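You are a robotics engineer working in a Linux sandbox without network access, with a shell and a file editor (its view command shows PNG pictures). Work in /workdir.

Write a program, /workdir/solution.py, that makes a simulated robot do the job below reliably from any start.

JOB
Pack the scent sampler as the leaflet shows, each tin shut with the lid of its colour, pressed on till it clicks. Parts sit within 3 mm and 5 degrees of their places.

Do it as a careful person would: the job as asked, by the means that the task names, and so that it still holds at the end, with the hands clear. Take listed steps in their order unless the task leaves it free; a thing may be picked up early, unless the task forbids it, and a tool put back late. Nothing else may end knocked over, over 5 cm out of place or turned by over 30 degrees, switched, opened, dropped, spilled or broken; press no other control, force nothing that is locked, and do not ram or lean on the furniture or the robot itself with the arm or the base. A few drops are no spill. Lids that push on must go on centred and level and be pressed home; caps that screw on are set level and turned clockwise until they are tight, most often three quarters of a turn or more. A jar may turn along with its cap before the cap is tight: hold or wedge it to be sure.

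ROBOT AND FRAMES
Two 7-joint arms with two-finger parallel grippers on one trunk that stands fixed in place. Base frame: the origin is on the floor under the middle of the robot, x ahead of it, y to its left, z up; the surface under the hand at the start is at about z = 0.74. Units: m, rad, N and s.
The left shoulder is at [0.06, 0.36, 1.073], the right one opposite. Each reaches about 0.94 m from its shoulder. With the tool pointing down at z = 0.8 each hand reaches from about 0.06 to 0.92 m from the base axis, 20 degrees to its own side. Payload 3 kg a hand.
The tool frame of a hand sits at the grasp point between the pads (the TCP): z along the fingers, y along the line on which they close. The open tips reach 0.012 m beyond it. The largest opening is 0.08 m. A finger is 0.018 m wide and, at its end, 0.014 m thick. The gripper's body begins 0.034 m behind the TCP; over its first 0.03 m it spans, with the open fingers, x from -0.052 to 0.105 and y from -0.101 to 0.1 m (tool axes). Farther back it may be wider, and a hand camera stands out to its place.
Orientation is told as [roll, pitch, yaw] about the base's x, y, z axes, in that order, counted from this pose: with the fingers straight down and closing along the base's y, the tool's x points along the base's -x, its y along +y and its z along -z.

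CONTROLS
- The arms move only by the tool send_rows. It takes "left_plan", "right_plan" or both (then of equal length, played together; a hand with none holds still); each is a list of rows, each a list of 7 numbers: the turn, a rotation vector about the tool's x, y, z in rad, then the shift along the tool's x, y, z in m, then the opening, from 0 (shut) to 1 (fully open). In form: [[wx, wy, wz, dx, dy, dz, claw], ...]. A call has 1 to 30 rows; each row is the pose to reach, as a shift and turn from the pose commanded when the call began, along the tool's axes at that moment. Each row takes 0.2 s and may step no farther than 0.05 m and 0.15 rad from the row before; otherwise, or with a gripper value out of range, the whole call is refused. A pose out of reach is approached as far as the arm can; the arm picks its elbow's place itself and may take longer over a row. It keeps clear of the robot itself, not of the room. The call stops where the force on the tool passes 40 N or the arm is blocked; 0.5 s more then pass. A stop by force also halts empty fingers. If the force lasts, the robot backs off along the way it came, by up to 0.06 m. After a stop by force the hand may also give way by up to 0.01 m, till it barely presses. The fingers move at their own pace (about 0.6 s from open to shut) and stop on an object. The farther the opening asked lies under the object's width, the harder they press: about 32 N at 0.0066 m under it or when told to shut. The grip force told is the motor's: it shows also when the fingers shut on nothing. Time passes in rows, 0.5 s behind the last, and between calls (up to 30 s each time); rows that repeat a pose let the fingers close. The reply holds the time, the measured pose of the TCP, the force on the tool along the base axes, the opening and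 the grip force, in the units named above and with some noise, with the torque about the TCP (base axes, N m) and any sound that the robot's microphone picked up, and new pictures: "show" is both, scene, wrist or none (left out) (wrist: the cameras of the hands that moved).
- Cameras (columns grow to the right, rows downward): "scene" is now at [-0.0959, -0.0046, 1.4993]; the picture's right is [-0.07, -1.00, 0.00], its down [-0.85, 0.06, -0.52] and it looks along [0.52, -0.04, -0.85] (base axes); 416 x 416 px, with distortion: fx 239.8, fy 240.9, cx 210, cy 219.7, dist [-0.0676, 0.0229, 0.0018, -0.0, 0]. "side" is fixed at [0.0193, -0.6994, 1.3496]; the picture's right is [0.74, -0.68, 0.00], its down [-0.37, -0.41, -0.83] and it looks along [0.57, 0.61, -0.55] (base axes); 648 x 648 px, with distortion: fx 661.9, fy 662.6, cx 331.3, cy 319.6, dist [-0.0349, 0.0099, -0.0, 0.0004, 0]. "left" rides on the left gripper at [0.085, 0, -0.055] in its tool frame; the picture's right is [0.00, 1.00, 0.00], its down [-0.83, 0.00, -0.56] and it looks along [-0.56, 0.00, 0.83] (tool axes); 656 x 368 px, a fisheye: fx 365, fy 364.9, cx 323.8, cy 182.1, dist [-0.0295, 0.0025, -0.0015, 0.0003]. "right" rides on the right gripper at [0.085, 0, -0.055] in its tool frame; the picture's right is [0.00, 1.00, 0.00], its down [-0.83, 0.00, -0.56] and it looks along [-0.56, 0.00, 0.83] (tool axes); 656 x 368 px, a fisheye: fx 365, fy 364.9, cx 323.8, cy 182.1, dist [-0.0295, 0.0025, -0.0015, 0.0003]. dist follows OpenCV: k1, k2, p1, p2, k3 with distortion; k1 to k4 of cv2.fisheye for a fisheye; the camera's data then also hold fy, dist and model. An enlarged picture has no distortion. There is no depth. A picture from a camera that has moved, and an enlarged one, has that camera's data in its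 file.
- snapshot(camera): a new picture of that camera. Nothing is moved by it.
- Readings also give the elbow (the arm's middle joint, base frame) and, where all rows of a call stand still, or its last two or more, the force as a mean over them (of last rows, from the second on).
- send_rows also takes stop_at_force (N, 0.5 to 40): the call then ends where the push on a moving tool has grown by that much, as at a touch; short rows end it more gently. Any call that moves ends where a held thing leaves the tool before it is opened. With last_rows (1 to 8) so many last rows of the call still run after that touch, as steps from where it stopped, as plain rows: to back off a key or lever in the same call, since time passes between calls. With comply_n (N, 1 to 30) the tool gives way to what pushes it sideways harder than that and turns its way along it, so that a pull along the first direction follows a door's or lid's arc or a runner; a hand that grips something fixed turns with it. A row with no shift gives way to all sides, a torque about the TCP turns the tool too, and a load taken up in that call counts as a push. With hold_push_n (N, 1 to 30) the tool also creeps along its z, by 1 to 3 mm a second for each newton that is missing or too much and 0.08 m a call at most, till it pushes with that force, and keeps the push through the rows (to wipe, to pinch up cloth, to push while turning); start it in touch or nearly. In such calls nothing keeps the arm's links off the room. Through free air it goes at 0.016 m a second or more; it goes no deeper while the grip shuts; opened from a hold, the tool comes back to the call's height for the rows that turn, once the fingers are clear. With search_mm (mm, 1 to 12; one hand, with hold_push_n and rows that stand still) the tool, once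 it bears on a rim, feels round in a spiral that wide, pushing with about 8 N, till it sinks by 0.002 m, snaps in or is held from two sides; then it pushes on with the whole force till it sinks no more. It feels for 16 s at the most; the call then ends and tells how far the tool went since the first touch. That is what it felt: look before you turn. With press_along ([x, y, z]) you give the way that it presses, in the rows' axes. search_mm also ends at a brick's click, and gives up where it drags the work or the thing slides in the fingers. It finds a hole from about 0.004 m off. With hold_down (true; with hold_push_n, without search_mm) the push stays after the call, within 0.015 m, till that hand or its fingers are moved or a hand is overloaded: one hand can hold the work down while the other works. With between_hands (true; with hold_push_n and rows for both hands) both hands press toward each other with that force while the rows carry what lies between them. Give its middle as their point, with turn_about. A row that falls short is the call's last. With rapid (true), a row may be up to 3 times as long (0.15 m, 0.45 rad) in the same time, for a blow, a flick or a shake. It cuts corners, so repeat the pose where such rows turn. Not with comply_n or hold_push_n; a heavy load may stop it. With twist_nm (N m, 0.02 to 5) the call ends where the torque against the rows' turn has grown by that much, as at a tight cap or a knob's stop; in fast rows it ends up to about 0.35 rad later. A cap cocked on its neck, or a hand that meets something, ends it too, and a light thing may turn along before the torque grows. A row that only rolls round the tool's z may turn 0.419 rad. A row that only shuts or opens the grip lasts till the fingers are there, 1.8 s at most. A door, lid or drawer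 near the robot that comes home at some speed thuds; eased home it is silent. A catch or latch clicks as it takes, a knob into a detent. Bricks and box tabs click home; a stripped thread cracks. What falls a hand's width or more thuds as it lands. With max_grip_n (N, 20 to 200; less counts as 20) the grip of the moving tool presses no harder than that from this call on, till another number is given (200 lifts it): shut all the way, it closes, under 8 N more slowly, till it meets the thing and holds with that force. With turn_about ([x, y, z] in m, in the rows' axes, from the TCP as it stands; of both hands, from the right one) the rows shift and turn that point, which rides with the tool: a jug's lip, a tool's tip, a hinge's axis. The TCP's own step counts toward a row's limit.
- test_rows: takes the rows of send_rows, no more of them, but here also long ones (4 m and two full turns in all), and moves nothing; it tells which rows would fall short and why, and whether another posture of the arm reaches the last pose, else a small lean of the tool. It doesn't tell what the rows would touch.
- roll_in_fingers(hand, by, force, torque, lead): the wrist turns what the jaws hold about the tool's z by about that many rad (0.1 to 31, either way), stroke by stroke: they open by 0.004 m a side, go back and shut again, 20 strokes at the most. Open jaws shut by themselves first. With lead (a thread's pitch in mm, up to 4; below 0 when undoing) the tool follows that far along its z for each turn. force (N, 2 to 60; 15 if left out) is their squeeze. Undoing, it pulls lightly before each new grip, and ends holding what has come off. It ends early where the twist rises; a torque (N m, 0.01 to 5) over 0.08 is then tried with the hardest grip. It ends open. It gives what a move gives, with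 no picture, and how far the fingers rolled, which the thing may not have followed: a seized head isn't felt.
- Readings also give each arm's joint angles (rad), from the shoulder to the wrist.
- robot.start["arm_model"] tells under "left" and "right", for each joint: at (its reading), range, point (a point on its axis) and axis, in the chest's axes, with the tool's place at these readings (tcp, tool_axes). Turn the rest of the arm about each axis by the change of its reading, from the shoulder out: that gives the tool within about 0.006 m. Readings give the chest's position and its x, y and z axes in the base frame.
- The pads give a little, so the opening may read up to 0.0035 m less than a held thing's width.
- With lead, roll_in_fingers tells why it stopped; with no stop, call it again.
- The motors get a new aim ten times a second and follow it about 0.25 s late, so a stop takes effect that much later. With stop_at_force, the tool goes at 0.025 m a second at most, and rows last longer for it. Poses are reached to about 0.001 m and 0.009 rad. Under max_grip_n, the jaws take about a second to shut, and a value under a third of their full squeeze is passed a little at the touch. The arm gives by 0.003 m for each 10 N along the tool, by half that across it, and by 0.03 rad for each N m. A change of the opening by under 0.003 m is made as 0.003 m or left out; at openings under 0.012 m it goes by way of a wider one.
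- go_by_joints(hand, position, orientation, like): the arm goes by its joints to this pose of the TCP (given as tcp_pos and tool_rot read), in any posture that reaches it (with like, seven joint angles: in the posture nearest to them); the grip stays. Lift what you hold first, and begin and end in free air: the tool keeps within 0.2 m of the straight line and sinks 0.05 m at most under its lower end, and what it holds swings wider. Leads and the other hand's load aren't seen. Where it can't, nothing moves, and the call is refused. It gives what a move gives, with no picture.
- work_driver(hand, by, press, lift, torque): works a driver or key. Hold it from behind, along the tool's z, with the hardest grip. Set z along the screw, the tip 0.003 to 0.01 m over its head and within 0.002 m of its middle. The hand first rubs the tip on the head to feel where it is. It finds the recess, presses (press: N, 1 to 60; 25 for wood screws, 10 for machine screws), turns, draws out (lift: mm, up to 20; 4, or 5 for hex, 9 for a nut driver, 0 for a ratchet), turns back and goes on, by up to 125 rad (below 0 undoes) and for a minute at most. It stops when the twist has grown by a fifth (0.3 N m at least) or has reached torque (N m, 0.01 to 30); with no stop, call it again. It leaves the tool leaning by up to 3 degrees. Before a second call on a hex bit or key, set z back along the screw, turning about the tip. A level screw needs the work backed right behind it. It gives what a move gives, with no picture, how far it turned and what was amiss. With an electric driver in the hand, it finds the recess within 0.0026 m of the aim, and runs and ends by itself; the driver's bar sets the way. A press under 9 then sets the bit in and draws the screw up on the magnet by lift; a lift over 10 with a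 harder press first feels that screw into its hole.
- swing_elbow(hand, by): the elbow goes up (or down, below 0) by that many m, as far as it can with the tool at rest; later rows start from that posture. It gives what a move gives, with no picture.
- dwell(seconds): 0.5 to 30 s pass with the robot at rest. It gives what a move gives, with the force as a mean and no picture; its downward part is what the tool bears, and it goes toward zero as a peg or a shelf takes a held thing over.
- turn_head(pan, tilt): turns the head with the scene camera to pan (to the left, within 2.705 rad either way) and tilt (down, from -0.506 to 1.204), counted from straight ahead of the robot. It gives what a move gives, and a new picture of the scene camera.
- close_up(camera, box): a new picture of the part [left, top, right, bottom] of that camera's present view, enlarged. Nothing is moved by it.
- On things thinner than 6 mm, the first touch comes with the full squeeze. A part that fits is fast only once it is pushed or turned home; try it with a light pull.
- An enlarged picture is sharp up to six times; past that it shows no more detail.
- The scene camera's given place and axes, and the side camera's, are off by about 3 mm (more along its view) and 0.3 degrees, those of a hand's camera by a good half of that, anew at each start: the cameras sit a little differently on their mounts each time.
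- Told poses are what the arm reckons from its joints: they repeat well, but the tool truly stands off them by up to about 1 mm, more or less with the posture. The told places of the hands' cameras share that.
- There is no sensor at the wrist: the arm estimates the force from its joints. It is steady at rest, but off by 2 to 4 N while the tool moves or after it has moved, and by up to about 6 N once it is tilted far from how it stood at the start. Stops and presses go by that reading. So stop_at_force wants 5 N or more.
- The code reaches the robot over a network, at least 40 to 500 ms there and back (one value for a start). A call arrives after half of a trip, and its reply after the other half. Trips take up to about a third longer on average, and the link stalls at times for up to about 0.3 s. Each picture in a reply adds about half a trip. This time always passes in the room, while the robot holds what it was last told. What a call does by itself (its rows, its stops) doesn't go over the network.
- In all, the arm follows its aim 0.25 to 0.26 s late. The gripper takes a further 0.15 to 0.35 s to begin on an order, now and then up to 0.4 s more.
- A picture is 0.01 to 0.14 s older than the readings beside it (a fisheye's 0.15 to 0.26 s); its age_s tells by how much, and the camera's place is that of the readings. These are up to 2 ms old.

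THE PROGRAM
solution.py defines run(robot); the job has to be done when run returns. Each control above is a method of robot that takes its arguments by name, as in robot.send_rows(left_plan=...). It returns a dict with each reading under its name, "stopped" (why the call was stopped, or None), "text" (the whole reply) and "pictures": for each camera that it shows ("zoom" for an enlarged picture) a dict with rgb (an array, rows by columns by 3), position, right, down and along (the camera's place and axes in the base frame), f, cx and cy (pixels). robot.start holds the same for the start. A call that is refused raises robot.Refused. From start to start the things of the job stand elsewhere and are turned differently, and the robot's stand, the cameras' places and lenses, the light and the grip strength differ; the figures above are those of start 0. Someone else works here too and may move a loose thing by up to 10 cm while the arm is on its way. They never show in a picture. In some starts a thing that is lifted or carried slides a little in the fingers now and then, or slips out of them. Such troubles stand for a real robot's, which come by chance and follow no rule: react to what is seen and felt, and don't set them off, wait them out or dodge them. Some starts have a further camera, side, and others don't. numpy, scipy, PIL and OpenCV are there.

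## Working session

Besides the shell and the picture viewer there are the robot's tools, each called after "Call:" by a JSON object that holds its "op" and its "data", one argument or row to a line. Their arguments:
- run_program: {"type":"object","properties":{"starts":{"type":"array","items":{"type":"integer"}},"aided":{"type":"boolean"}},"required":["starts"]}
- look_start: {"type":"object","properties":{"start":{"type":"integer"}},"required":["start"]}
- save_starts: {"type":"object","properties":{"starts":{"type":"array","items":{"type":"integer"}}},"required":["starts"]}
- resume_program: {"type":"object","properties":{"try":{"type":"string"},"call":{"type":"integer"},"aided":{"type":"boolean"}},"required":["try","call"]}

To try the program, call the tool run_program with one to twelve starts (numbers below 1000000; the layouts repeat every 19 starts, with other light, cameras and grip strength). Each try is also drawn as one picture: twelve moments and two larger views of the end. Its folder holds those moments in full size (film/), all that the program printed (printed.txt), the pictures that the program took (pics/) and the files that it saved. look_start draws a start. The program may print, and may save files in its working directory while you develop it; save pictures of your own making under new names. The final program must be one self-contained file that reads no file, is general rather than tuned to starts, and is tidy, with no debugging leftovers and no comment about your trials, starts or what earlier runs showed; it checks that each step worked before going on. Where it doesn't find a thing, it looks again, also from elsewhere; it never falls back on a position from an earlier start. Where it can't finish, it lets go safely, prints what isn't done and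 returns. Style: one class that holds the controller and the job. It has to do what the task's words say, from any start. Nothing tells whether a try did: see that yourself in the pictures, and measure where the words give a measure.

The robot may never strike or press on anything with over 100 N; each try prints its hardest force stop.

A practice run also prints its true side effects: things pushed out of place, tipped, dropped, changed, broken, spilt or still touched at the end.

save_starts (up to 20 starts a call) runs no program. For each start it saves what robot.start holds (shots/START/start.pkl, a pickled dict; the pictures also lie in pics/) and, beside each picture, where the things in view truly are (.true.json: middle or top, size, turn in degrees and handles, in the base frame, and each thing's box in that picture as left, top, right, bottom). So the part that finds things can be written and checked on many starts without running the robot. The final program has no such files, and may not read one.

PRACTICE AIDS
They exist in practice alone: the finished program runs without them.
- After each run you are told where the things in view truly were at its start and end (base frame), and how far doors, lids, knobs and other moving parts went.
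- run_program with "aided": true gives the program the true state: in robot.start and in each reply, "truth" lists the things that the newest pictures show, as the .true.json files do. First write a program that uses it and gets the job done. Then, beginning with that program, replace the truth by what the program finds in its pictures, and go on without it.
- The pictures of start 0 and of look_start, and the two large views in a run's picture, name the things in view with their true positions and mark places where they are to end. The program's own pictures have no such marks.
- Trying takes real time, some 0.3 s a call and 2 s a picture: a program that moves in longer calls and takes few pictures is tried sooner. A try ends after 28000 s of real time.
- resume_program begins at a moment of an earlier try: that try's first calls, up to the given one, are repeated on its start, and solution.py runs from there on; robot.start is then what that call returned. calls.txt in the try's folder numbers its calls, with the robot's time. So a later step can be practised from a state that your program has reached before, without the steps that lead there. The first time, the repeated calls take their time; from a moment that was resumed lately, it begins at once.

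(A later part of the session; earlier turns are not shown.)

```bash
cd /workdir && cat src/p1_head.py src/p2_see.py
```

```text
"""Packs the scent sampler: dividers, tins, lids, match pot, snuffer bell and cover.

Things are found by fitting their outlines to the hand cameras' pictures. Each one is then
moved with a grasp that is checked for reach and clearance, and is looked at again over its
place and after it is let go. Poses are 4 x 4 matrices in the base frame; a thing's own frame
has its origin in the middle of its underside, z up and its front (plate, label) toward -y.
"""
from contextlib import suppress
from itertools import islice, product
from types import SimpleNamespace as Record

import cv2
import numpy as np
from scipy.spatial import ConvexHull
from scipy.spatial.transform import Rotation

HANDS = ("left", "right")
OTHER = {"left": "right", "right": "left"}
UP = np.array([0.0, 0.0, 1.0])
TOOL_DOWN = np.diag([-1.0, 1.0, -1.0, 1.0])
MM = 0.001

# The leaflet's plan in the order of its steps: what each part goes on, and its x, y, z (mm) and
# turn (degrees) there.
CELLS = {"purple": (-58, 29), "orange": (58, 29), "green": (58, -29), "pink": (-58, -29)}
PLAN = {
    "long divider": ("case", 0, 0, 8, 0),
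    "first short divider": ("case", -29, 0, 8, 90),
    "second short divider": ("case", 29, 0, 8, 90),
    **{colour + " tin": ("case", x, y, 8, 0) for colour, (x, y) in CELLS.items()},
    **{colour + " lid": (colour + " tin", 0, 0, 29.2, 0) for colour in CELLS},
    "match pot": ("case", 0, -29, 8, 0),
    "snuffer bell": ("case", 0, 29, 8, 0),
    "cover": ("case", 0, 0, 8, 0),
}
DIVIDERS = list(PLAN)[:3]

TABLE_TOP = 0.74
BOARD_TOP = TABLE_TOP + 12 * MM
WIDEST_GAP = 0.08
USUAL_POSTURE = np.array([0.3, 0.3, 0.0, 2.0, 0.0, 0.8, -0.8])
LEAST_ELBOW_BEND = 0.75
LEAST_SPARE = 8 * MM
PRESS_SLANT = 0.3
GAMMA = 2.2
LABEL_HALF_ANGLE = 48
WALL_HEIGHT = 21 * MM
SIDE_STEPS = ((0, 0), (0, 1), (0, -1), (1.6, 0), (-1.6, 0), (1.6, 1), (-1.6, -1), (1.6, -1), (-1.6, 1))
SWING_HEIGHT = 1.0
MEETING_POINT = (0.47, 0.0, SWING_HEIGHT)
STAND_OFF = 0.09
PAD_OUTLINE = ((8.75, 3, 9.9), (8.75, 9.67, 9.9), (8.75, 9.67, -4.37), (-10.84, 9.67, -4.37),
               (-10.84, 3, -4.37))
WORKING_AREA = ((0.62, -0.08), (0.32, 0.6))
LEAFLET_AREA = ((0.85, -0.1), (0.25, 0.35))

# Rounds of views over the table: the camera's x, distance to the side, z, and the x it faces.
SURVEY_VIEWS = (((0.48, 0.17, 1.17, 0.56), (0.52, 0.27, 1.16, 0.76)),
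                ((0.42, 0.3, 1.08, 0.52), (0.6, 0.15, 1.12, 0.72)),
                ((0.4, 0.14, 1.05, 0.62), (0.64, 0.36, 1.14, 0.7)))
LEANS = (0, -12, 12, -24, 24)
UNDERHAND_LEANS = (180, 168, -168)
STEEP_LEANS = (-45, 45)
SIDE_LEANS = (-70, 70, -90, 90, -112, 112, -135, 135)

# How each paint may look: (hue, hue tolerance, least and most saturation, least value).
PAINTS = {
    "purple": [(275, 25, 0.30, 1.0, 0.05)],
    "orange": [(26, 11, 0.62, 1.0, 0.36)],
    "green": [(122, 28, 0.35, 1.0, 0.05)],
    "pink": [(348, 15, 0.33, 0.8, 0.25)],
    "cream": [(40, 180, 0.0, 0.46, 0.52)],
    "white": [(40, 180, 0.0, 0.42, 0.36)],
    "plain": [(40, 180, 0.0, 0.36, 0.02)],
    "red": [(6, 13, 0.48, 1.0, 0.10)],
    "brass": [(43, 14, 0.50, 1.0, 0.12)],
    "walnut": [(18, 8, 0.40, 0.85, 0.05)],
    "birch": [(39, 10, 0.28, 0.70, 0.25), (50, 20, 0.0, 0.5, 0.96)],
}


class Trouble(Exception):
    """A step did not go as planned."""


class Shortfall(Trouble):
    """An arm did not get as far as it was sent."""


class Packer:
    """The controller and the job."""

    def __init__(self, robot):
        self.robot, self.readings = robot, robot.start
        self.random, self.clicks, self.setbacks = np.random.default_rng(0), 0, 0
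        self.shapes, self.hand = self.make_shapes(), self.hand_shape()
        self.poses, self.packed, self.lost, self.labelled = {}, set(), set(), set()
        self.handled, self.mirages = set(), []
        self.working, self.astir, self.twisted = None, set(), set()
        self.board_outline = np.zeros((1, 3))
        self.holder = self.held = self.grasp = self.width = self.source = None
        self.shoulders = {hand: np.add(robot.start["arm_model"][hand]["point"][0],
                                       robot.start["chest position"]) for hand in HANDS}
        self.parks = {hand: self.frame((0.38, side * 0.55, 1.06)) @ TOOL_DOWN
                      for hand, side in zip(HANDS, (1, -1))}
        self.camera_errors = {hand: np.eye(4) for hand in HANDS}
        self.aims = {hand: self.tool(hand) for hand in HANDS}
        self.claws = {hand: 1.0 for hand in HANDS}
        self.lenses = {hand: self.develop(robot.start["pictures"][hand]) for hand in HANDS}
        camera = self.frame(self.lenses["left"].position)
        camera[:3, :3] = Rotation.from_matrix(self.lenses["left"].axes).as_matrix()
        self.mount = np.linalg.inv(self.tool("left")) @ camera

    # ------------------------------------------------------------------ geometry

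    @staticmethod
    def frame(position=(0, 0, 0), turn=(0, 0, 0)):
        """Pose(s) from positions and rotation vectors."""
        position, turn = np.asarray(position, float), np.asarray(turn, float)
        count = np.broadcast_shapes(position.shape[:-1], turn.shape[:-1])
        pose = np.zeros(count + (4, 4))
        pose[..., :3, :3] = Rotation.from_rotvec(turn.reshape(-1, 3)).as_matrix().reshape(
            turn.shape[:-1] + (3, 3))
        pose[..., :3, 3] = position
        pose[..., 3, 3] = 1.0
        return pose

    @staticmethod
    def apply(pose, points):
        return points @ np.swapaxes(pose[..., :3, :3], -1, -2) + pose[..., None, :3, 3]

    @staticmethod
    def shifted(pose, by):
        pose = pose.copy()
        pose[..., :3, 3] += by
        return pose

    @staticmethod
    def unit(vector):
        vector = np.asarray(vector, float)
        return vector / (np.linalg.norm(vector, axis=-1, keepdims=True) + 1e-12)

    @staticmethod
    def wrap(angle, period=2 * np.pi):
        return (angle + period / 2) % period - period / 2

    @staticmethod
    def yaw(pose):
        return np.arctan2(pose[..., 1, 0], pose[..., 0, 0])

    @staticmethod
    def tilt(pose):
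        return np.arccos(np.clip(pose[..., 2, 2], -1, 1))

    @staticmethod
    def turn_between(first, second):
        """Rotation vector, in base axes, that takes the first pose to the second."""
        return Rotation.from_matrix(second[:3, :3] @ first[:3, :3].T).as_rotvec()

    def nudged(self, pose, shift, turn, pivot):
        """Pose(s) turned about the own point `pivot` and shifted, both in base axes."""
        centre = self.apply(pose, pivot[None])[..., 0, :]
        return self.frame(centre + shift, turn) @ self.shifted(pose, -centre)

    # ------------------------------------------------------------------ shapes

    @staticmethod
    def convex(corners):
        """A convex solid: its face planes, corners and bounding sphere. Corners in mm."""
        corners = np.asarray(corners, float) * MM
        planes = np.unique(ConvexHull(corners).equations.round(6), axis=0)
        centre = (corners.min(0) + corners.max(0)) / 2
        return Record(planes=planes, corners=corners, centre=centre,
                      radius=np.linalg.norm(corners - centre, axis=1).max())

    def block(self, xs, ys, zs):
        return self.convex([(x, y, z) for x in xs for y in ys for z in zs])

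    def drum(self, *rings, sides=24):
        """The convex solid round the z axis through rings of (radius, height)."""
        angles = np.arange(sides) * 2 * np.pi / sides
        return self.convex([(r * np.cos(a), r * np.sin(a), z) for r, z in rings for a in angles])

    def line(self, start, end, face, other, always=False, spacing=7.0):
        """Edge samples, each a row of point, tangent, both faces' normals and `always`.

        An edge shows where it is an outline; with `always`, wherever either face shows.
        """
        start, end = np.asarray(start, float), np.asarray(end, float)
        count = max(1, round(np.linalg.norm(end - start) / spacing))
        along = self.unit(end - start)
        return [np.r_[(start + (end - start) * (k + 0.5) / count) * MM, along, face, other, always]
                for k in range(count)]

    def loop(self, outline, z, face, always=False, spacing=7.0, inward=False):
        """Samples of a level polygon, counter-clockwise, between a level face and its walls."""
        rows = []
        for start, end in zip(outline, list(outline[1:]) + [outline[0]]):
            wall = self.unit([end[1] - start[1], start[0] - end[0], 0]) * (-1 if inward else 1)
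            rows += self.line((*start, z), (*end, z), face, wall, always, spacing)
        return rows

    def prism(self, outline, low, high, always=False, spacing=7.0):
        """Samples of all the edges of an upright prism."""
        rows = self.loop(outline, high, UP, always, spacing)
        rows += self.loop(outline, low, -UP, always, spacing)
        walls = [self.unit([b[1] - a[1], a[0] - b[0], 0])
                 for a, b in zip(outline, list(outline[1:]) + [outline[0]])]
        for k, corner in enumerate(outline):
            rows += self.line((*corner, low), (*corner, high), walls[k - 1], walls[k], False,
                              spacing)
        return rows

    def ring(self, radius, z, face, other, always=False, count=36):
        """Samples of a circle round the z axis; normals are given as (outward, upward)."""
        rows = []
        for angle in np.arange(count) * 2 * np.pi / count:
            out = np.array([np.cos(angle), np.sin(angle), 0])
            rows.append(np.r_[(out * radius + UP * z) * MM, np.cross(UP, out),
                              self.unit(out * face[0] + UP * face[1]),
                              self.unit(out * other[0] + UP * other[1]), always])
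        return rows

    def flank(self, low, high, levels, count=30):
        """Samples of the side of a cone between two rings of (radius, height)."""
        rows, half = [], np.pi / count
        for angle in np.arange(count) * 2 * half:
            out = np.array([[np.cos(a), np.sin(a), 0] for a in (angle, angle - half, angle + half)])
            faces = self.unit(out[1:] * (high[1] - low[1]) + UP * (low[0] - high[0]))
            start, end = out[0] * low[0] + UP * low[1], out[0] * high[0] + UP * high[1]
            rows += self.line(start, end, *faces, spacing=np.linalg.norm(end - start) / levels)
        return rows

    def band(self, radius, z, normal, paint, count=8):
        """Paint samples round the z axis, each as (point, normal, paint)."""
        outs = [np.array([np.cos(a), np.sin(a), 0])
                for a in (np.arange(count) + 0.5) * 2 * np.pi / count]
        return [(out * radius + UP * z, out * normal[0] + UP * normal[1], paint) for out in outs]

    def shape(self, edges, paints, solids, **more):
        edges = np.array(edges, np.float32)
        corners = np.vstack([solid.corners for solid in solids])
        centre = (corners.min(0) + corners.max(0)) / 2
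        fields = dict(
            points=edges[:, :3], tangents=edges[:, 3:6], faces=edges[:, 6:9],
            others=edges[:, 9:12], always=edges[:, 12] > 0,
            spots=np.array([paint[0] for paint in paints], np.float32) * np.float32(MM),
            spot_faces=self.unit([paint[1] for paint in paints]).astype(np.float32),
            paints=np.array([list(PAINTS).index(paint[2]) for paint in paints]),
            solids=solids, opaque=solids, corners=corners, centre=centre, pivot=centre,
            radius=np.linalg.norm(corners - centre, axis=1).max(), height=corners[:, 2].max(),
            period=0.0, grid=5 * MM, lying=np.pi / 2, floor=BOARD_TOP, sure=0.5,
            looking=70 * MM, hover=28 * MM, proud=4 * MM, slides=False, good=0.76, play=2 * MM,
            swings=np.minimum(0.25, 5 * MM / np.hypot(*np.ptp(corners, axis=0)[[[1, 0, 0], [2, 2, 1]]] / 2))
            * [1, 1, 1 if more.get("period") else 1e-5],
            spins=np.arange(24) * np.pi / 12, skin=self.skin(solids, 8 * MM))
        return Record(**{**fields, **more})

    @staticmethod
    def oblong(x, y):
        return [(-x, -y), (x, -y), (x, y), (-x, y)]

    def case_shape(self, dividers=()):
        """The case; the tops of the `dividers` in it count among its edges."""
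        edges = self.loop(self.oblong(85.1, 56.2), 30, UP, True, inward=True)
        slots = [(89.4, 0, 1, 0), (-89.4, 0, -1, 0)]
        slots += [(x, 60.4 * side, 0, side) for x in (-29, 29) for side in (-1, 1)]
        edges = [row for row in edges
                 if all(np.hypot(row[0] / MM - x, row[1] / MM - y) > 6 for x, y, _, _ in slots)]
        for x, y, out_x, out_y in slots:
            out, side = np.array([out_x, out_y, 0.0]), np.array([-out_y, out_x, 0.0])
            back = np.array([x, y, 30.0])
            edges += self.line(back - 2 * side, back + 2 * side, UP, -out, True, 2)
            if out_y:
                for wall in (-side, side):
                    foot = back - 4.2 * out + 2.7 * wall
                    edges += self.line(foot - 20 * UP, foot - 5 * UP, -out, -out, True, 3.5)
        corners = np.array([self.oblong(90.9, 61.8), self.oblong(93.05, 63.9)])
        for k, wall in enumerate(([0, -1, 0], [1, 0, 0], [0, 1, 0], [-1, 0, 0])):
            bevel = self.unit(UP + wall)
            for ends, z, face in zip(corners[:, [k, (k + 1) % 4]], (30, 27.8), (UP, wall)):
                edges += self.line((*ends[0], z), (*ends[1], z), face, bevel)
        for x, y in self.oblong(1, 1):
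            for corner, wall in (((90.9 * x, 63.9 * y), (0, y, 0)), ((93.05 * x, 61.8 * y), (x, 0, 0))):
                edges += self.line((*corner, 9), (*corner, 27), wall, self.unit((x, y, 0)), spacing=2.5)
        for name in dividers:
            _, x, _, _, turn = PLAN[name]
            half = self.shapes[name].corners[:, 0].max() / MM - 4
            outline = np.add(self.oblong(2, half) if turn else self.oblong(half, 2), (x, 0))
            edges += [row for row in self.loop(outline, 30, UP, True) if abs(row[4 if turn else 3]) > 0.5]
        edges += [row for row in self.prism(self.oblong(99.9, 70.9), 0.8, 7.3)
                  if row[1] > -70 * MM or abs(row[0]) > 40 * MM]
        edges += self.prism([(x, y - 78.9) for x, y in self.oblong(37.8, 8)], 0.4, 7.6, spacing=6)
        paints = [((x, y, 30), UP, "walnut") for x in (-70, -10, 10, 70) for y in (-60, 60)]
        paints += [((x, y, 30), UP, "walnut") for x in (-89, 89) for y in (-30, 30)]
        paints += [((x, -81, 8), UP, "brass") for x in (-34, -20, -6, 6, 20, 34)]
        solids = [self.block((-100, 100), (-71, 71), (0, 8)),
                  self.block((-38, 38), (-87, -71), (0, 8))]
        for side in (-1, 1):
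            solids.append(self.convex([(x, side * y, z) for x in (-91, 91)
                                       for y, z in ((56, 8), (64, 8), (64, 28), (62, 30), (56, 30))]))
            solids.append(self.convex([(side * x, y, z) for y in (-62, 62)
                                       for x, z in ((85, 8), (93, 8), (93, 28), (91, 30), (85, 30))]))
        return self.shape(edges, paints, solids, period=2 * np.pi, grid=8 * MM, good=1.0)
< truncated lines 305-521 >
...2.GaussianBlur(rgb, (0, 0), 1.0) / 255, cv2.COLOR_RGB2HSV)
        hue, saturation, value = hsv[..., 0], hsv[..., 1], hsv[..., 2]
        picture.paints = np.stack([np.max([
            np.clip(1 + (spread - np.abs(self.wrap(hue - middle, 360))) / 4, 0, 1)
            * np.clip(1 + np.minimum(saturation - least, most - saturation) / 0.08, 0, 1)
            * np.clip(value / dimmest * 4 - 3, 0, 1)
            for middle, spread, least, most, dimmest in looks], 0) for looks in PAINTS.values()])
        return picture

    @staticmethod
    def edge_field(picture, slack):
        """For 8 directions, how well each pixel lies on such an edge, give or take `slack` px."""
        if 0 not in picture.fields:
            across = cv2.Sobel(picture.tone, -1, 1, 0) / 8
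            down = cv2.Sobel(picture.tone, -1, 0, 1) / 8
            total, layers = (across ** 2 + down ** 2).sum(2), []
            for angle in np.arange(8) * np.pi / 8:
                power = ((down * np.float32(np.cos(angle)) - across * np.float32(np.sin(angle)))
                         ** 2).sum(2)
                crest = cv2.dilate(power, np.ones((5, 5), np.uint8))
                layers.append(power / (power + (1.5 * picture.grain) ** 2)
                              * (power / (total + 1e-9)) ** 3 * np.sqrt(power / (crest + 1e-9)))
            picture.fields[0] = np.stack(layers).astype(np.float32)
        if slack not in picture.fields:
            layers = []
            for layer in picture.fields[0]:
                for step in range(slack):
                    kernel = cv2.getStructuringElement((cv2.MORPH_CROSS, cv2.MORPH_RECT)[step % 2],
                                                       (3, 3))
                    layer = np.maximum(layer, cv2.dilate(layer, kernel) - 0.8 / (slack + 1))
                layers.append(layer)
            picture.fields[slack] = np.stack(layers)
        return picture.fields[slack]

    def hidden(self, eye, points, screens):
        """Which points cannot be seen from `eye` for the (pose, solids) in the way."""
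        result = np.zeros(len(points), bool)
        for pose, solids in screens:
            inverse = np.linalg.inv(pose)
            origin = self.apply(inverse, eye[None])[0]
            rays = self.apply(inverse, points) - origin
            lengths = (rays ** 2).sum(1)
            for solid in solids:
                nearest = np.clip(rays @ (solid.centre - origin) / lengths, 0, 1)
                gaps = np.linalg.norm(origin + rays * nearest[:, None] - solid.centre, axis=1)
                near = np.flatnonzero((gaps < solid.radius) & ~result)
                if len(near):
                    outside = solid.planes[:, :3] @ origin + solid.planes[:, 3] + 0.4 * MM
                    rate = rays[near] @ solid.planes[:, :3].T
                    crossing = -outside / np.where(np.abs(rate) < 1e-9, 1e-9, rate)
                    enter = np.where(rate <= -1e-9, crossing, 0).max(1)
                    leave = np.where(rate > -1e-9, crossing, 1).min(1)
                    result[near] = np.maximum(enter, 0) < np.minimum(leave, 1)
        return result

    def showing(self, shape, poses, picture):
        """Which edge samples and paint samples face the camera, for each of the poses."""
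        eyes = np.einsum("nji,nj->ni", poses[:, :3, :3], picture.position - poses[:, :3, 3])
        eyes = eyes.astype(np.float32)
        first = eyes @ shape.faces.T > (shape.faces * shape.points).sum(1)
        second = eyes @ shape.others.T > (shape.others * shape.points).sum(1)
        spots = eyes @ shape.spot_faces.T - (shape.spot_faces * shape.spots).sum(1)
        return ((first != second) | (shape.always & first),
                spots > 0.25 * np.linalg.norm(eyes, axis=1, keepdims=True))

    def pixels(self, picture, points):
        """Nearest columns and rows of points, and whether they lie in the picture."""
        spots = np.rint(self.project(picture, points)).astype(np.int32)
        inside = ((spots >= 2) & (spots < picture.size - 2)).all(-1)
        spots[~inside] = 0
        return spots[..., 0], spots[..., 1], inside

    def paint_match(self, shape, poses, picture):
        """How well the thing's paints show at each of the poses, from 0 to 1."""
        columns, rows, inside = self.pixels(picture, self.apply(poses.astype(np.float32),
                                                                shape.spots))
        shown = self.showing(shape, poses, picture)[1] & inside
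        values = picture.paints[shape.paints, rows, columns] * shown
        shares = [(values[:, group].sum(1) + 0.3) / (shown[:, group].sum(1) + 0.6)
                  for group in (shape.paints == paint for paint in set(shape.paints))]
        return np.sqrt(np.min(shares, 0) * values.sum(1) / (shown.sum(1) + 0.5))

    def edge_match(self, shape, poses, picture, slack, thinning=1):
        """For each of the poses, the shares of the thing's edges that show and that are in view."""
        shown = self.showing(shape, poses, picture)[0][:, ::thinning]
        which, sample = np.nonzero(shown)
        single = poses.astype(np.float32)
        points = self.apply(single, shape.points[::thinning])[which, sample]
        tangents = (shape.tangents[::thinning] @ np.swapaxes(single[:, :3, :3], 1, 2))[which, sample]
        way = self.project(picture, points + tangents * np.float32(MM)) - self.project(picture, points)
        direction = np.rint(np.arctan2(way[:, 1], way[:, 0]) * 8 / np.pi).astype(int) % 8
        columns, rows, inside = self.pixels(picture, points)
        values = self.edge_field(picture, slack)[direction, rows, columns] * inside
        return np.array([np.bincount(which, part, len(poses)) for part in (values, inside)]) / (
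            shown.sum(1) + 2)

    def search(self, shape, poses, pictures, freedom, keep=4, taken=lambda pose: False):
        """Climbs from the likeliest of many poses to a few that fit the pictures best.

        `freedom` is how far (three shifts, three turns) the poses lie from their neighbours.
        Poses that are `taken` by something else are passed over.
        """
        def rate(batch, scale, samples=150):
            total, views = 0, 0.5
            for picture in pictures:
                reach = np.linalg.norm(batch[:, :3, 3].mean(0) - picture.position)
                slack = 2 ** int(np.clip(np.log2(scale * 4 * MM * picture.f / reach) + 0.4, 0, 4))
                edges, in_view = self.edge_match(shape, batch, picture, slack,
                                                 max(1, len(shape.points) // samples) | 1)
                total += edges * (0.3 + self.paint_match(shape, batch, picture))
                views += in_view
            return total / views

        def best(batch, scale, count, apart):
            scores = np.concatenate([rate(batch[k:k + 1500], scale)
                                     for k in range(0, len(batch), 1500)])
            marks = self.apply(batch, shape.centre + shape.radius * np.array(
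                [[0, 0, 0], [0, 0, 1], [1, 0, 0]][:3 if shape.period > 4 else 2]))
            if shape.period:
                along = batch[:, :3, 0]
                marks = np.concatenate([marks, shape.radius * along[:, :, None] * along[:, None] / 2], 1)
            chosen = []
            while len(chosen) < count and scores.max() > 0:
                top = int(np.argmax(scores))
                scores[np.abs(marks - marks[top]).max((1, 2)) < apart] = 0
                if not taken(batch[top]):
                    chosen.append(top)
            return batch[chosen]

        if len(poses) > 3000:
            rough = np.concatenate([rate(poses[k:k + 3000], 1.0, 36) for k in range(0, len(poses), 3000)])
            poses = poses[np.argsort(-rough)[:3000]]
        if not len(poses):
            return poses
        for scale, count, apart in ((1.0, 8 * keep, 0.006), (0.7, 4 * keep, 0.008),
                                    (0.5, 2 * keep, 0.01), (0.3, keep, 0.012)):
            poses = best(poses, scale, count, apart)
            if not len(poses):
                return poses
            steps = self.random.normal(size=(len(poses), 16 * np.count_nonzero(freedom), 6))
            steps *= np.asarray(freedom) * scale * 0.7
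            steps[:, 0] = 0
            poses = self.nudged(poses[:, None], steps[..., :3], steps[..., 3:], shape.pivot)
            poses = poses.reshape(-1, 4, 4)
        return best(poses, 0.25, keep, 0.012)

    def visible_edges(self, shape, pose, picture, screens):
        """Indices of the edge samples that the picture should show."""
        chosen = np.flatnonzero(self.showing(shape, pose[None], picture)[0][0])
        points = self.apply(pose, shape.points[chosen].astype(float))
        end_on = (self.unit(points - picture.position) * (shape.tangents[chosen] @ pose[:3, :3].T)).sum(1)
        useful = self.pixels(picture, points)[2] & (np.abs(end_on) < 0.96)
        chosen, points = chosen[useful], points[useful]
        screens = [(pose, shape.opaque)] + picture.screens + list(screens)
        return chosen[~self.hidden(picture.position, points, screens)]

    @staticmethod
    def crests(profiles):
        """Marks the local maxima in each row."""
        inner = profiles[:, 1:-1]
        return np.pad((inner >= profiles[:, :-2]) & (inner > profiles[:, 2:]), ((0, 0), (1, 1)))

    def edge_offsets(self, shape, pose, picture, chosen, window):
        """Looks across each chosen edge sample for the edge, within about `window` metres.

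        Edges are picked by contrast and placed by the light, which blur does not shift.
        Returns the rates of the samples' crosswise motion with the pose, their offsets
        (both in metres at the sample) and how clearly each edge was seen.
        """
        points = self.apply(pose, shape.points[chosen].astype(float))
        spots = self.project(picture, points)
        rates = np.stack([self.project(picture, points + 1e-4 * axis) - spots
                          for axis in np.eye(3)], -1) / 1e-4
        along = np.einsum("nij,nj->ni", rates, shape.tangents[chosen] @ pose[:3, :3].T)
        scale = picture.f / np.linalg.norm(points - picture.position, axis=1)
        along = self.unit(along)
        across = along[:, ::-1] * [-1, 1]
        spread = np.maximum(window * scale, 0.9)[:, None]
        steps = np.arange(-np.ceil(2.5 * spread.max()) - 1, np.ceil(2.5 * spread.max()) + 1.1, 0.5)
        lanes = np.linspace(-1, 1, 5) * np.clip(1.2 * MM * scale, 1.5, 8)[:, None]
        grid = (spots[:, None, None] + across[:, None, None] * steps[:, None]
                + (along[:, None] * lanes[..., None])[:, :, None]).astype(np.float32)
        grid = grid.reshape(-1, len(steps), 2)
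        light = cv2.remap(picture.light, grid[..., 0], grid[..., 1], cv2.INTER_LINEAR,
                          borderMode=cv2.BORDER_REPLICATE).reshape(len(points), 5, -1, 3).mean(1)
        slope, contrast = (np.linalg.norm(values[:, 3:] - values[:, :-3], axis=2) / 1.5
                           for values in (light, self.tone(light)))
        steps, rows = steps[:-3] + 0.75, np.arange(len(points))
        strength = contrast ** 2 / (contrast ** 2 + picture.grain ** 2)
        merit = self.crests(contrast) * strength * contrast ** 0.5 * np.exp(-0.5 * (steps / spread) ** 2)
        peak = merit.argmax(1)
        clarity = strength[rows, peak] * (merit.max(1) > 0)
        exact = self.crests(slope) * slope * (np.abs(steps - steps[peak, None]) < 1.6)
        values = np.where(exact.any(1, keepdims=True), slope, contrast)
        peak = np.clip(np.where(exact.any(1), exact.argmax(1), peak), 1, len(steps) - 2)
        before, top, after = values[rows, peak - 1], values[rows, peak], values[rows, peak + 1]
        offset = steps[peak] + np.clip(0.25 * (after - before) / (2 * top - before - after + 1e-9),
                                       -0.25, 0.25)
        clarity *= np.exp(-0.5 * (offset / spread[:, 0] / 1.3) ** 2)
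        pull = np.einsum("ni,nij->nj", across, rates) / scale[:, None]
        lever = points - self.apply(pose, shape.pivot[None])
        return np.hstack([pull, np.cross(lever, pull)]), offset / scale, clarity

    def fit(self, shape, pose, pictures, doubt, screens=(), window=2 * MM, axes=np.eye(3)):
        """Fits a pose to the edges in the pictures.

        `doubt` is how far the given pose may be off, in three shifts and three turns along
        `axes`. The result holds the pose, the share of the edges and of the paints that
        were seen where they belong, and how many edge samples were in view.
        """
        weights = np.kron(np.eye(2), axes.T) / np.asarray(doubt, float)[:, None]
        prior, moved, clarity = weights.T @ weights, np.zeros(6), np.zeros(0)
        for turn, size in enumerate(np.r_[np.geomspace(window, 0.45 * MM, 6), 0.45 * MM]):
            if turn % 2 == 0:
                views = [(p, self.visible_edges(shape, pose, p, screens)) for p in pictures]
                views = [view for view in views if len(view[1])]
            if not views:
                return Record(pose=pose, edges=0.0, paint=0.0, count=0, score=0.0)
            rates, offsets, clarity = map(np.concatenate, zip(
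                *[self.edge_offsets(shape, pose, p, chosen, size) for p, chosen in views]))
            step = np.zeros(6)
            for _ in range(3):
                miss = (offsets - rates @ step) / max(0.7 * size, 0.3 * MM)
                trust = clarity / (1 + miss ** 2) / (0.35 * MM) ** 2 * min(1, 40 / len(miss))
                step = np.linalg.solve((rates.T * trust) @ rates + prior,
                                       (rates.T * trust) @ offsets - prior @ moved)
            moved += step
            pose = self.nudged(pose, step[:3], step[3:], shape.pivot)
        paint = np.average([self.paint_seen(shape, pose, picture, screens) for picture, _ in views],
                           weights=[len(chosen) for _, chosen in views])
        edges = clarity.sum() / (len(clarity) + 3)
        return Record(pose=pose, edges=edges, paint=paint, count=len(clarity),
                      score=edges * min(1.0, 0.15 + 1.4 * paint))

    def paint_seen(self, shape, pose, picture, screens):
        """The share of the thing's unhidden paint samples that show their paint."""
        points = self.apply(pose, shape.spots.astype(float))
        columns, rows, shown = self.pixels(picture, points)
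        shown &= self.showing(shape, pose[None], picture)[1][0]
        shown &= ~self.hidden(picture.position, points,
                              [(pose, shape.opaque), *picture.screens, *screens])
        values = picture.paints[shape.paints, rows, columns]
        shares = [(values[group].sum() + 0.4) / (group.sum() + 0.6)
                  for group in (shown & (shape.paints == paint) for paint in set(shape.paints))]
        return float(np.sqrt(min(shares) * (values[shown].sum() + 0.4) / (shown.sum() + 0.6)))
```

```bash
cd /workdir && sed -n 300,483p src/p1_head.py; sed -n 1,42p src/p2_see.py
```

```text
            solids.append(self.convex([(x, side * y, z) for x in (-91, 91)
                                       for y, z in ((56, 8), (64, 8), (64, 28), (62, 30), (56, 30))]))
            solids.append(self.convex([(side * x, y, z) for y in (-62, 62)
                                       for x, z in ((85, 8), (93, 8), (93, 28), (91, 30), (85, 30))]))
        return self.shape(edges, paints, solids, period=2 * np.pi, grid=8 * MM, good=1.0)

    def divider_shape(self, half, notches):
        """A slat with notches at the given x; they open upward if there are two."""
        def comb(y, deep):
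            return [(x + dx, z) for x in notches
                    for dx, z in ((-2.4, y), (-2.4, deep), (2.4, deep), (2.4, y))]
        if len(notches) == 2:
            outline = [(-half, 0), (half, 0), (half, 22)] + comb(22, 11)[::-1] + [(-half, 22)]
        else:
            outline = [(-half, 0)] + comb(0, 11) + [(half, 0), (half, 22), (-half, 22)]
        rows = [row for row in self.prism(outline, -2, 2, True, 5) if abs(row[3]) > 0.5]
        rows += [row for row in self.prism(outline, -2, 2, True, 1.8) if abs(row[4]) > 0.5]
        edges = np.array(rows + [row for row in self.prism(outline, -1, 1, True, 0.4)
                                 if abs(row[5]) > 0.5])
        for start in (0, 3, 6, 9):
            edges[:, start:start + 3] = edges[:, [start, start + 2, start + 1]] * [1, -1, 1]
        xs = np.linspace(8 - half, half - 8, 6)
        paints = [((x, 2 * side, z), (0, side, 0), "birch") for x in xs for side in (-1, 1)
                  for z in (10, 18)]
        paints += [((x, 0, z), (0, 0, z - 1), "birch") for x in xs for z in (0, 22)]
        bites = {-15: 0, 15: 1.5, -45: 1, 45: 2.5} if len(notches) == 2 else {16: 0, -16: 1, -38: 2}
        holds = [hold for x, penalty in bites.items()
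                 for hold in self.holds((x, 0, 14.5), 4, LEANS, penalty=penalty)]
        holds += [hold for x in np.arange(10 - half, half - 9, 16)
                  if min(abs(x - notch) for notch in notches) > 10
                  for hold in self.holds((x, 0, 7.5), 4, UNDERHAND_LEANS, rise=-4)]
        holds += [Record(width=22 * MM, penalty=0.0, graze=4 * MM,
                         grasp=self.frame((x * MM, 0, 11 * MM), (roll, 0, 0))
                         @ TOOL_DOWN @ self.frame((0, 0, -9 * MM)))
                  for x in np.arange(10 - half, half - 9, 16) for roll in (-np.pi / 2, np.pi / 2)
                  if min(abs(x - notch) for notch in notches) > 10]
        return self.shape(edges, paints, [self.block((-half, half), (-2, 2), (0, 22))],
                          holds=holds, spins=np.array([0, np.pi]),
                          notches=np.array(notches) * MM, period=np.pi, slides=True, sure=0.58, good=0.64, play=3 * MM,
                          floor=BOARD_TOP + 6 * MM, looking=45 * MM, proud=6 * MM)

    def tin_shape(self, colour):
        edges = self.ring(23.9, 35.2, (0, 1), (1, 0)) + self.ring(23.2, 35.5, (0, 1), (-1, 0))
        edges += self.ring(24, 0.8, (0, -1), (1, 0)) + self.flank((24.1, 2), (24.1, 34), 4)
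        edges += self.ring(23.1, 29.6, (-1, 0), (-1, 0), True)
        paints = self.band(24, 30, (1, 0), colour, 12) + self.band(24, 5, (1, 0), colour)
        paints += self.band(7, 36, (0, 1), "cream", 4) + self.band(14, 0, (0, -1), colour, 6)
        holds = self.holds((0, 0, 30), 48, LEANS) + self.holds((0, 0, 19), 48, STEEP_LEANS, 4)
        holds += self.holds((0, 0, 9), 48, SIDE_LEANS, 4) + self.holds((0, 0, 6), 48, UNDERHAND_LEANS)
        return self.shape(edges, paints, [self.drum((24, 0), (24, 35.9))], holds=holds,
                          opaque=[self.drum((24, 0), (24, 29.6))])

    def lid_shape(self, colour):
        edges = self.ring(26.5, 9.6, (0, 1), (1, 0)) + self.ring(26.6, 0, (0, -1), (1, 0))
        edges += self.ring(17, 10.6, (0, 1), (0, 1), True, 28)
        edges += self.flank((26.6, 1), (26.6, 9), 1)
        paints = self.band(21.5, 10.4, (0, 1), colour, 10) + self.band(9, 10.4, (0, 1), "cream", 6)
        paints += self.band(26.5, 5, (1, 0), colour, 6) + self.band(12, 0, (0, -1), colour)
        holds = self.holds((0, 0, 7), 53, LEANS, rise=8)
        holds += self.holds((0, 0, 3.4), 53, UNDERHAND_LEANS, rise=-8)
        return self.shape(edges, paints, [self.drum((26.5, 0), (26.5, 10.4))], holds=holds,
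                          hover=22 * MM, proud=4.5 * MM)

    def pot_shape(self):
        edges = self.ring(22.5, 31.6, (0, 1), (1, 0)) + self.ring(22.45, 1, (0, -1), (1, 0))
        edges += self.ring(19.4, 31.6, (0, 1), (-1, 0)) + self.flank((22.5, 2), (22.5, 29), 4)
        paints = self.band(22.5, 22, (1, 0), "white", 10) + self.band(21, 31, (0, 1), "white", 6)
        paints += self.band(8, 40, (0, 1), "red", 8) + self.band(12, 0, (0, -1), "white", 6)
        solids = [self.drum((22.5, 0), (22.5, 31)), self.drum((17.5, 31), (17.5, 40))]
        holds = self.holds((0, 0, 28.5), 45, LEANS, rise=4)
        holds += self.holds((0, 0, 17), 45, STEEP_LEANS, 4) + self.holds((0, 0, 8), 45, SIDE_LEANS, 4)
        return self.shape(edges, paints, solids, holds=holds)

    def bell_shape(self):
        edges = self.ring(22.5, 0.2, (0, -1), (1, 0.42)) + self.flank((22.5, 0), (15.8, 16), 2)
        edges += self.ring(15.7, 15.6, (1, 0.42), (0.62, 0.8)) + self.flank((6.8, 29), (6.8, 38), 2)
        edges += self.ring(6.4, 39.4, (0, 1), (1, 0), count=18)
        paints = self.band(19, 8, (1, 0.42), "brass") + self.band(11, 20, (0.6, 0.8), "brass", 6)
        paints += self.band(12, 0, (0, -1), "brass", 6) + [((0, 0, 40), UP, "brass")]
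        solids = [self.drum((22.5, 0), (15.7, 16.2), (5, 25)),
                  self.drum((6.8, 25), (6.8, 38.5), (5.5, 40), sides=12)]
        holds = self.holds((0, 0, 33), 13, LEANS + STEEP_LEANS, 7)
        holds += self.holds((0, 0, 1), 44, SIDE_LEANS + UNDERHAND_LEANS, 4)
        return self.shape(edges, paints, solids, holds=holds, lying=1.96)

    def cover_shape(self):
        knob = [(12.1 * np.cos(a), 12.1 * np.sin(a)) for a in np.arange(8) * np.pi / 4]
        edges = self.prism(self.oblong(96.8, 67.8), 0, 46.2, spacing=8)
        edges += self.loop(self.oblong(96.8, 67.8), 46.2, UP, True, 9)
        edges += self.prism(knob, 49, 70.5, spacing=2.2)
        paints = self.band(7, 71, (0, 1), "walnut") + self.band(12, 62, (1, 0), "walnut")
        paints += self.band(42, 49, (0, 1), "plain", 12)
        solids = [self.block((-97, 97), (-68, 68), (0, 49)), self.drum((13, 49), (13, 71), sides=8)]
        return self.shape(edges, paints, solids, opaque=[self.drum((12.1, 49), (12.1, 70.5), sides=8)],
                          holds=self.holds((0, 0, 57.5), 24, LEANS, rise=8),
                          spins=np.arange(1, 16, 2) * np.pi / 8, period=np.pi, sure=0.4, good=0.9,
                          play=3 * MM, pivot=60 * MM * UP)

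    def stand_shape(self):
        solids = [self.block((-45, 45), (-55, 55), (0, 6))]
        solids += [self.block((-40, 40), (y - 7, y + 7), (6, 13)) for y in (-40, 0, 40)]
        return self.shape(self.prism(self.oblong(45, 55), 0, 6), [((0, 20, 6), UP, "walnut")], solids)

    def leaflet_shape(self):
        """A sheet that leans back on its foot; the frame lies under its lower edge."""
        lean = self.frame(turn=(1.107, 0, 0))
        edges = np.array(self.loop([(-210, 0), (210, 0), (210, 297), (-210, 297)], 0, UP, True, 14))
        edges[:, :12] = (edges[:, :12].reshape(-1, 3) @ lean[:3, :3].T).reshape(-1, 12)
        sheet = [(x, y, 0) for x in (-204, -20, 204) for y in (15, 60, 120, 180)]
        paints = [(lean[:3, :3] @ spot, lean[:3, 2], "cream") for spot in sheet]
        solid = self.convex([(x, y, z) for x in (-210, 210)
                             for y, z in ((0, 0), (190, 0), (133, 265.6))])
        return self.shape(edges, paints, [solid], period=2 * np.pi, sheet=lean,
                          grid=12 * MM, floor=TABLE_TOP)

    def pads_shape(self, gap):
        """The outlines of the fingers' black pads in the tool frame, centred on the camera."""
        edges, paints = [], []
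        for side in (-1, 1):
            path = [(x, side * (gap / MM / 2 + y), z) for x, y, z in PAD_OUTLINE]
            for start, end in zip(path, path[1:]):
                start, end = np.array([[0.88, 0.12], [0.12, 0.88]]) @ [start, end]
                edges += self.line(start, end, (1, 0, 0), (1, 0, 0), True, 1.2)
            paints += [((9, side * (gap / MM / 2 + 10), z), (1, 0, 0), "white") for z in (-4, 2, 8)]
        return self.shape(edges, paints, [self.block((-9, 9), (-54, 54), (-7, 12))], opaque=[],
                          pivot=self.mount[:3, 3])

    def make_shapes(self):
        shapes = {
            "leaflet": self.leaflet_shape(),
            "case": self.case_shape(), "cover": self.cover_shape(), "stand": self.stand_shape(),
            "long divider": self.divider_shape(87.6, (-29, 29)),
            "first short divider": self.divider_shape(58.6, (0,)),
            "second short divider": self.divider_shape(58.6, (0,)),
            "match pot": self.pot_shape(), "snuffer bell": self.bell_shape()}
        for colour in CELLS:
            shapes[colour + " tin"] = self.tin_shape(colour)
            shapes[colour + " lid"] = self.lid_shape(colour)
        return shapes

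    def holds(self, bite, width, leans, depth=7.5, rise=0.0, penalty=0.0):
        """Ways to pinch a thing across its y at the point `bite`, `depth` mm beyond the TCP.

        With `rise`, leaning fingers bite higher, so that their corners reach no lower.
        """
        return [Record(width=width * MM, penalty=penalty, graze=0.0,
                       grasp=self.frame((bite + UP * rise * abs(np.sin(lean))) * MM, (0, lean, 0))
                       @ TOOL_DOWN @ self.frame((0, 0, -depth * MM))) for lean in np.radians(leans)]

    def hand_shape(self):
        """A finger at no opening and the rest of the hand, as solids and as surface points."""
        finger = [self.block((-9, 9), (0, 14), (-10, 12)),
                  self.convex([(x, y, z) for x in (-11, 11)
                               for y, z in ((4, -8), (16, -2), (28, -36), (4, -36))])]
        body = [self.block((-33, 33), (-101, 101), (-110, -34)),
                self.block((-52, 107), (-30, 30), (-110, -34)),
                self.drum((62, -300), (62, -110), sides=12)]
        return Record(finger=finger, body=body, finger_skin=self.skin(finger, 3 * MM),
                      body_skin=self.skin(body, 16 * MM))

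    @staticmethod
    def skin(solids, spacing):
        """Points about `spacing` apart on the surfaces of solids."""
        clouds = []
        for solid in solids:
            kept = [solid.corners]
            for a, b, c in solid.corners[ConvexHull(solid.corners).simplices]:
                count = int(max(np.linalg.norm([b - a, c - a, c - b], axis=1)) / spacing * 2) + 2
                u, v = np.meshgrid(*[np.linspace(0, 1, count)] * 2)
                kept.append((a + u[..., None] * (b - a) + v[..., None] * (c - a))[u + v <= 1.0001])
            points = np.vstack(kept)
            first = np.unique(np.rint(points / spacing), axis=0, return_index=True)[1]
            clouds += [solid.corners, points[first]]
        return np.vstack(clouds)

    def hand_solids(self, pose, gap):
        """Both fingers at an opening and the rest of the hand, as (pose, solids)."""
        return [(pose @ self.frame(turn=UP * angle) @ self.frame((0, gap / 2, 0)), self.hand.finger)
                for angle in (0, np.pi)] + [(pose, self.hand.body)]

    def hand_points(self, gap):
        """Points on both fingers at an opening, in the tool frame."""
        points = self.hand.finger_skin + [0, gap / 2, 0]
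        return np.vstack([points, points * [1, -1, 1]])

    # ------------------------------------------------------------------ pictures

    @staticmethod
    def project(picture, points):
        """Pixel coordinates of points in the base frame."""
        local = (points - picture.position.astype(points.dtype)) @ picture.axes.astype(points.dtype)
        x, y, z = local[..., 0], local[..., 1], local[..., 2]
        if picture.dist is None:
            scale = 1 / np.maximum(z, 1e-4)
        else:
            radius = np.hypot(x, y) + 1e-9
            angle = np.arctan2(radius, z)
            square, k = np.minimum(angle * angle, 2.0), picture.dist
            scale = angle / radius * (
                1 + square * (k[0] + square * (k[1] + square * (k[2] + square * k[3]))))
        return np.stack([picture.cx + picture.f * x * scale, picture.cy + picture.fy * y * scale], -1)

    @staticmethod
    def tone(light):
        """Light on a scale on which an edge has the same step in the shade as in the sun."""
        return np.log(light ** (1 / GAMMA) + 20)

    def develop(self, raw, screens=()):
        """A reply's picture made ready for use. `screens` are (pose, solids) that hide things."""
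        rgb = raw["rgb"].astype(np.float32)
        fisheye = raw.get("model") == "fisheye"
        picture = Record(
            position=np.array(raw["position"], float), f=float(raw["f"]),
            axes=self.unit([raw["right"], raw["down"], raw["along"]]).T,
            fy=float(raw.get("fy", raw["f"])), cx=float(raw["cx"]), cy=float(raw["cy"]),
            dist=[float(k) for k in raw["dist"]] if fisheye else None, rgb=rgb,
            size=np.array(rgb.shape[1::-1]), screens=list(screens), fields={},
            light=cv2.GaussianBlur(rgb ** GAMMA, (0, 0), 0.8 if fisheye else 1.0))
        picture.tone = self.tone(picture.light)
        slope = np.hypot(cv2.Sobel(picture.tone, -1, 1, 0), cv2.Sobel(picture.tone, -1, 0, 1)) / 8
        picture.grain = max(0.008, 2.0 * float(np.median(np.linalg.norm(slope, axis=2))))
        hsv = cv2.cvtColor(cv2.GaussianBlur(rgb, (0, 0), 1.0) / 255, cv2.COLOR_RGB2HSV)
        hue, saturation, value = hsv[..., 0], hsv[..., 1], hsv[..., 2]
        picture.paints = np.stack([np.max([
            np.clip(1 + (spread - np.abs(self.wrap(hue - middle, 360))) / 4, 0, 1)
            * np.clip(1 + np.minimum(saturation - least, most - saturation) / 0.08, 0, 1)
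```

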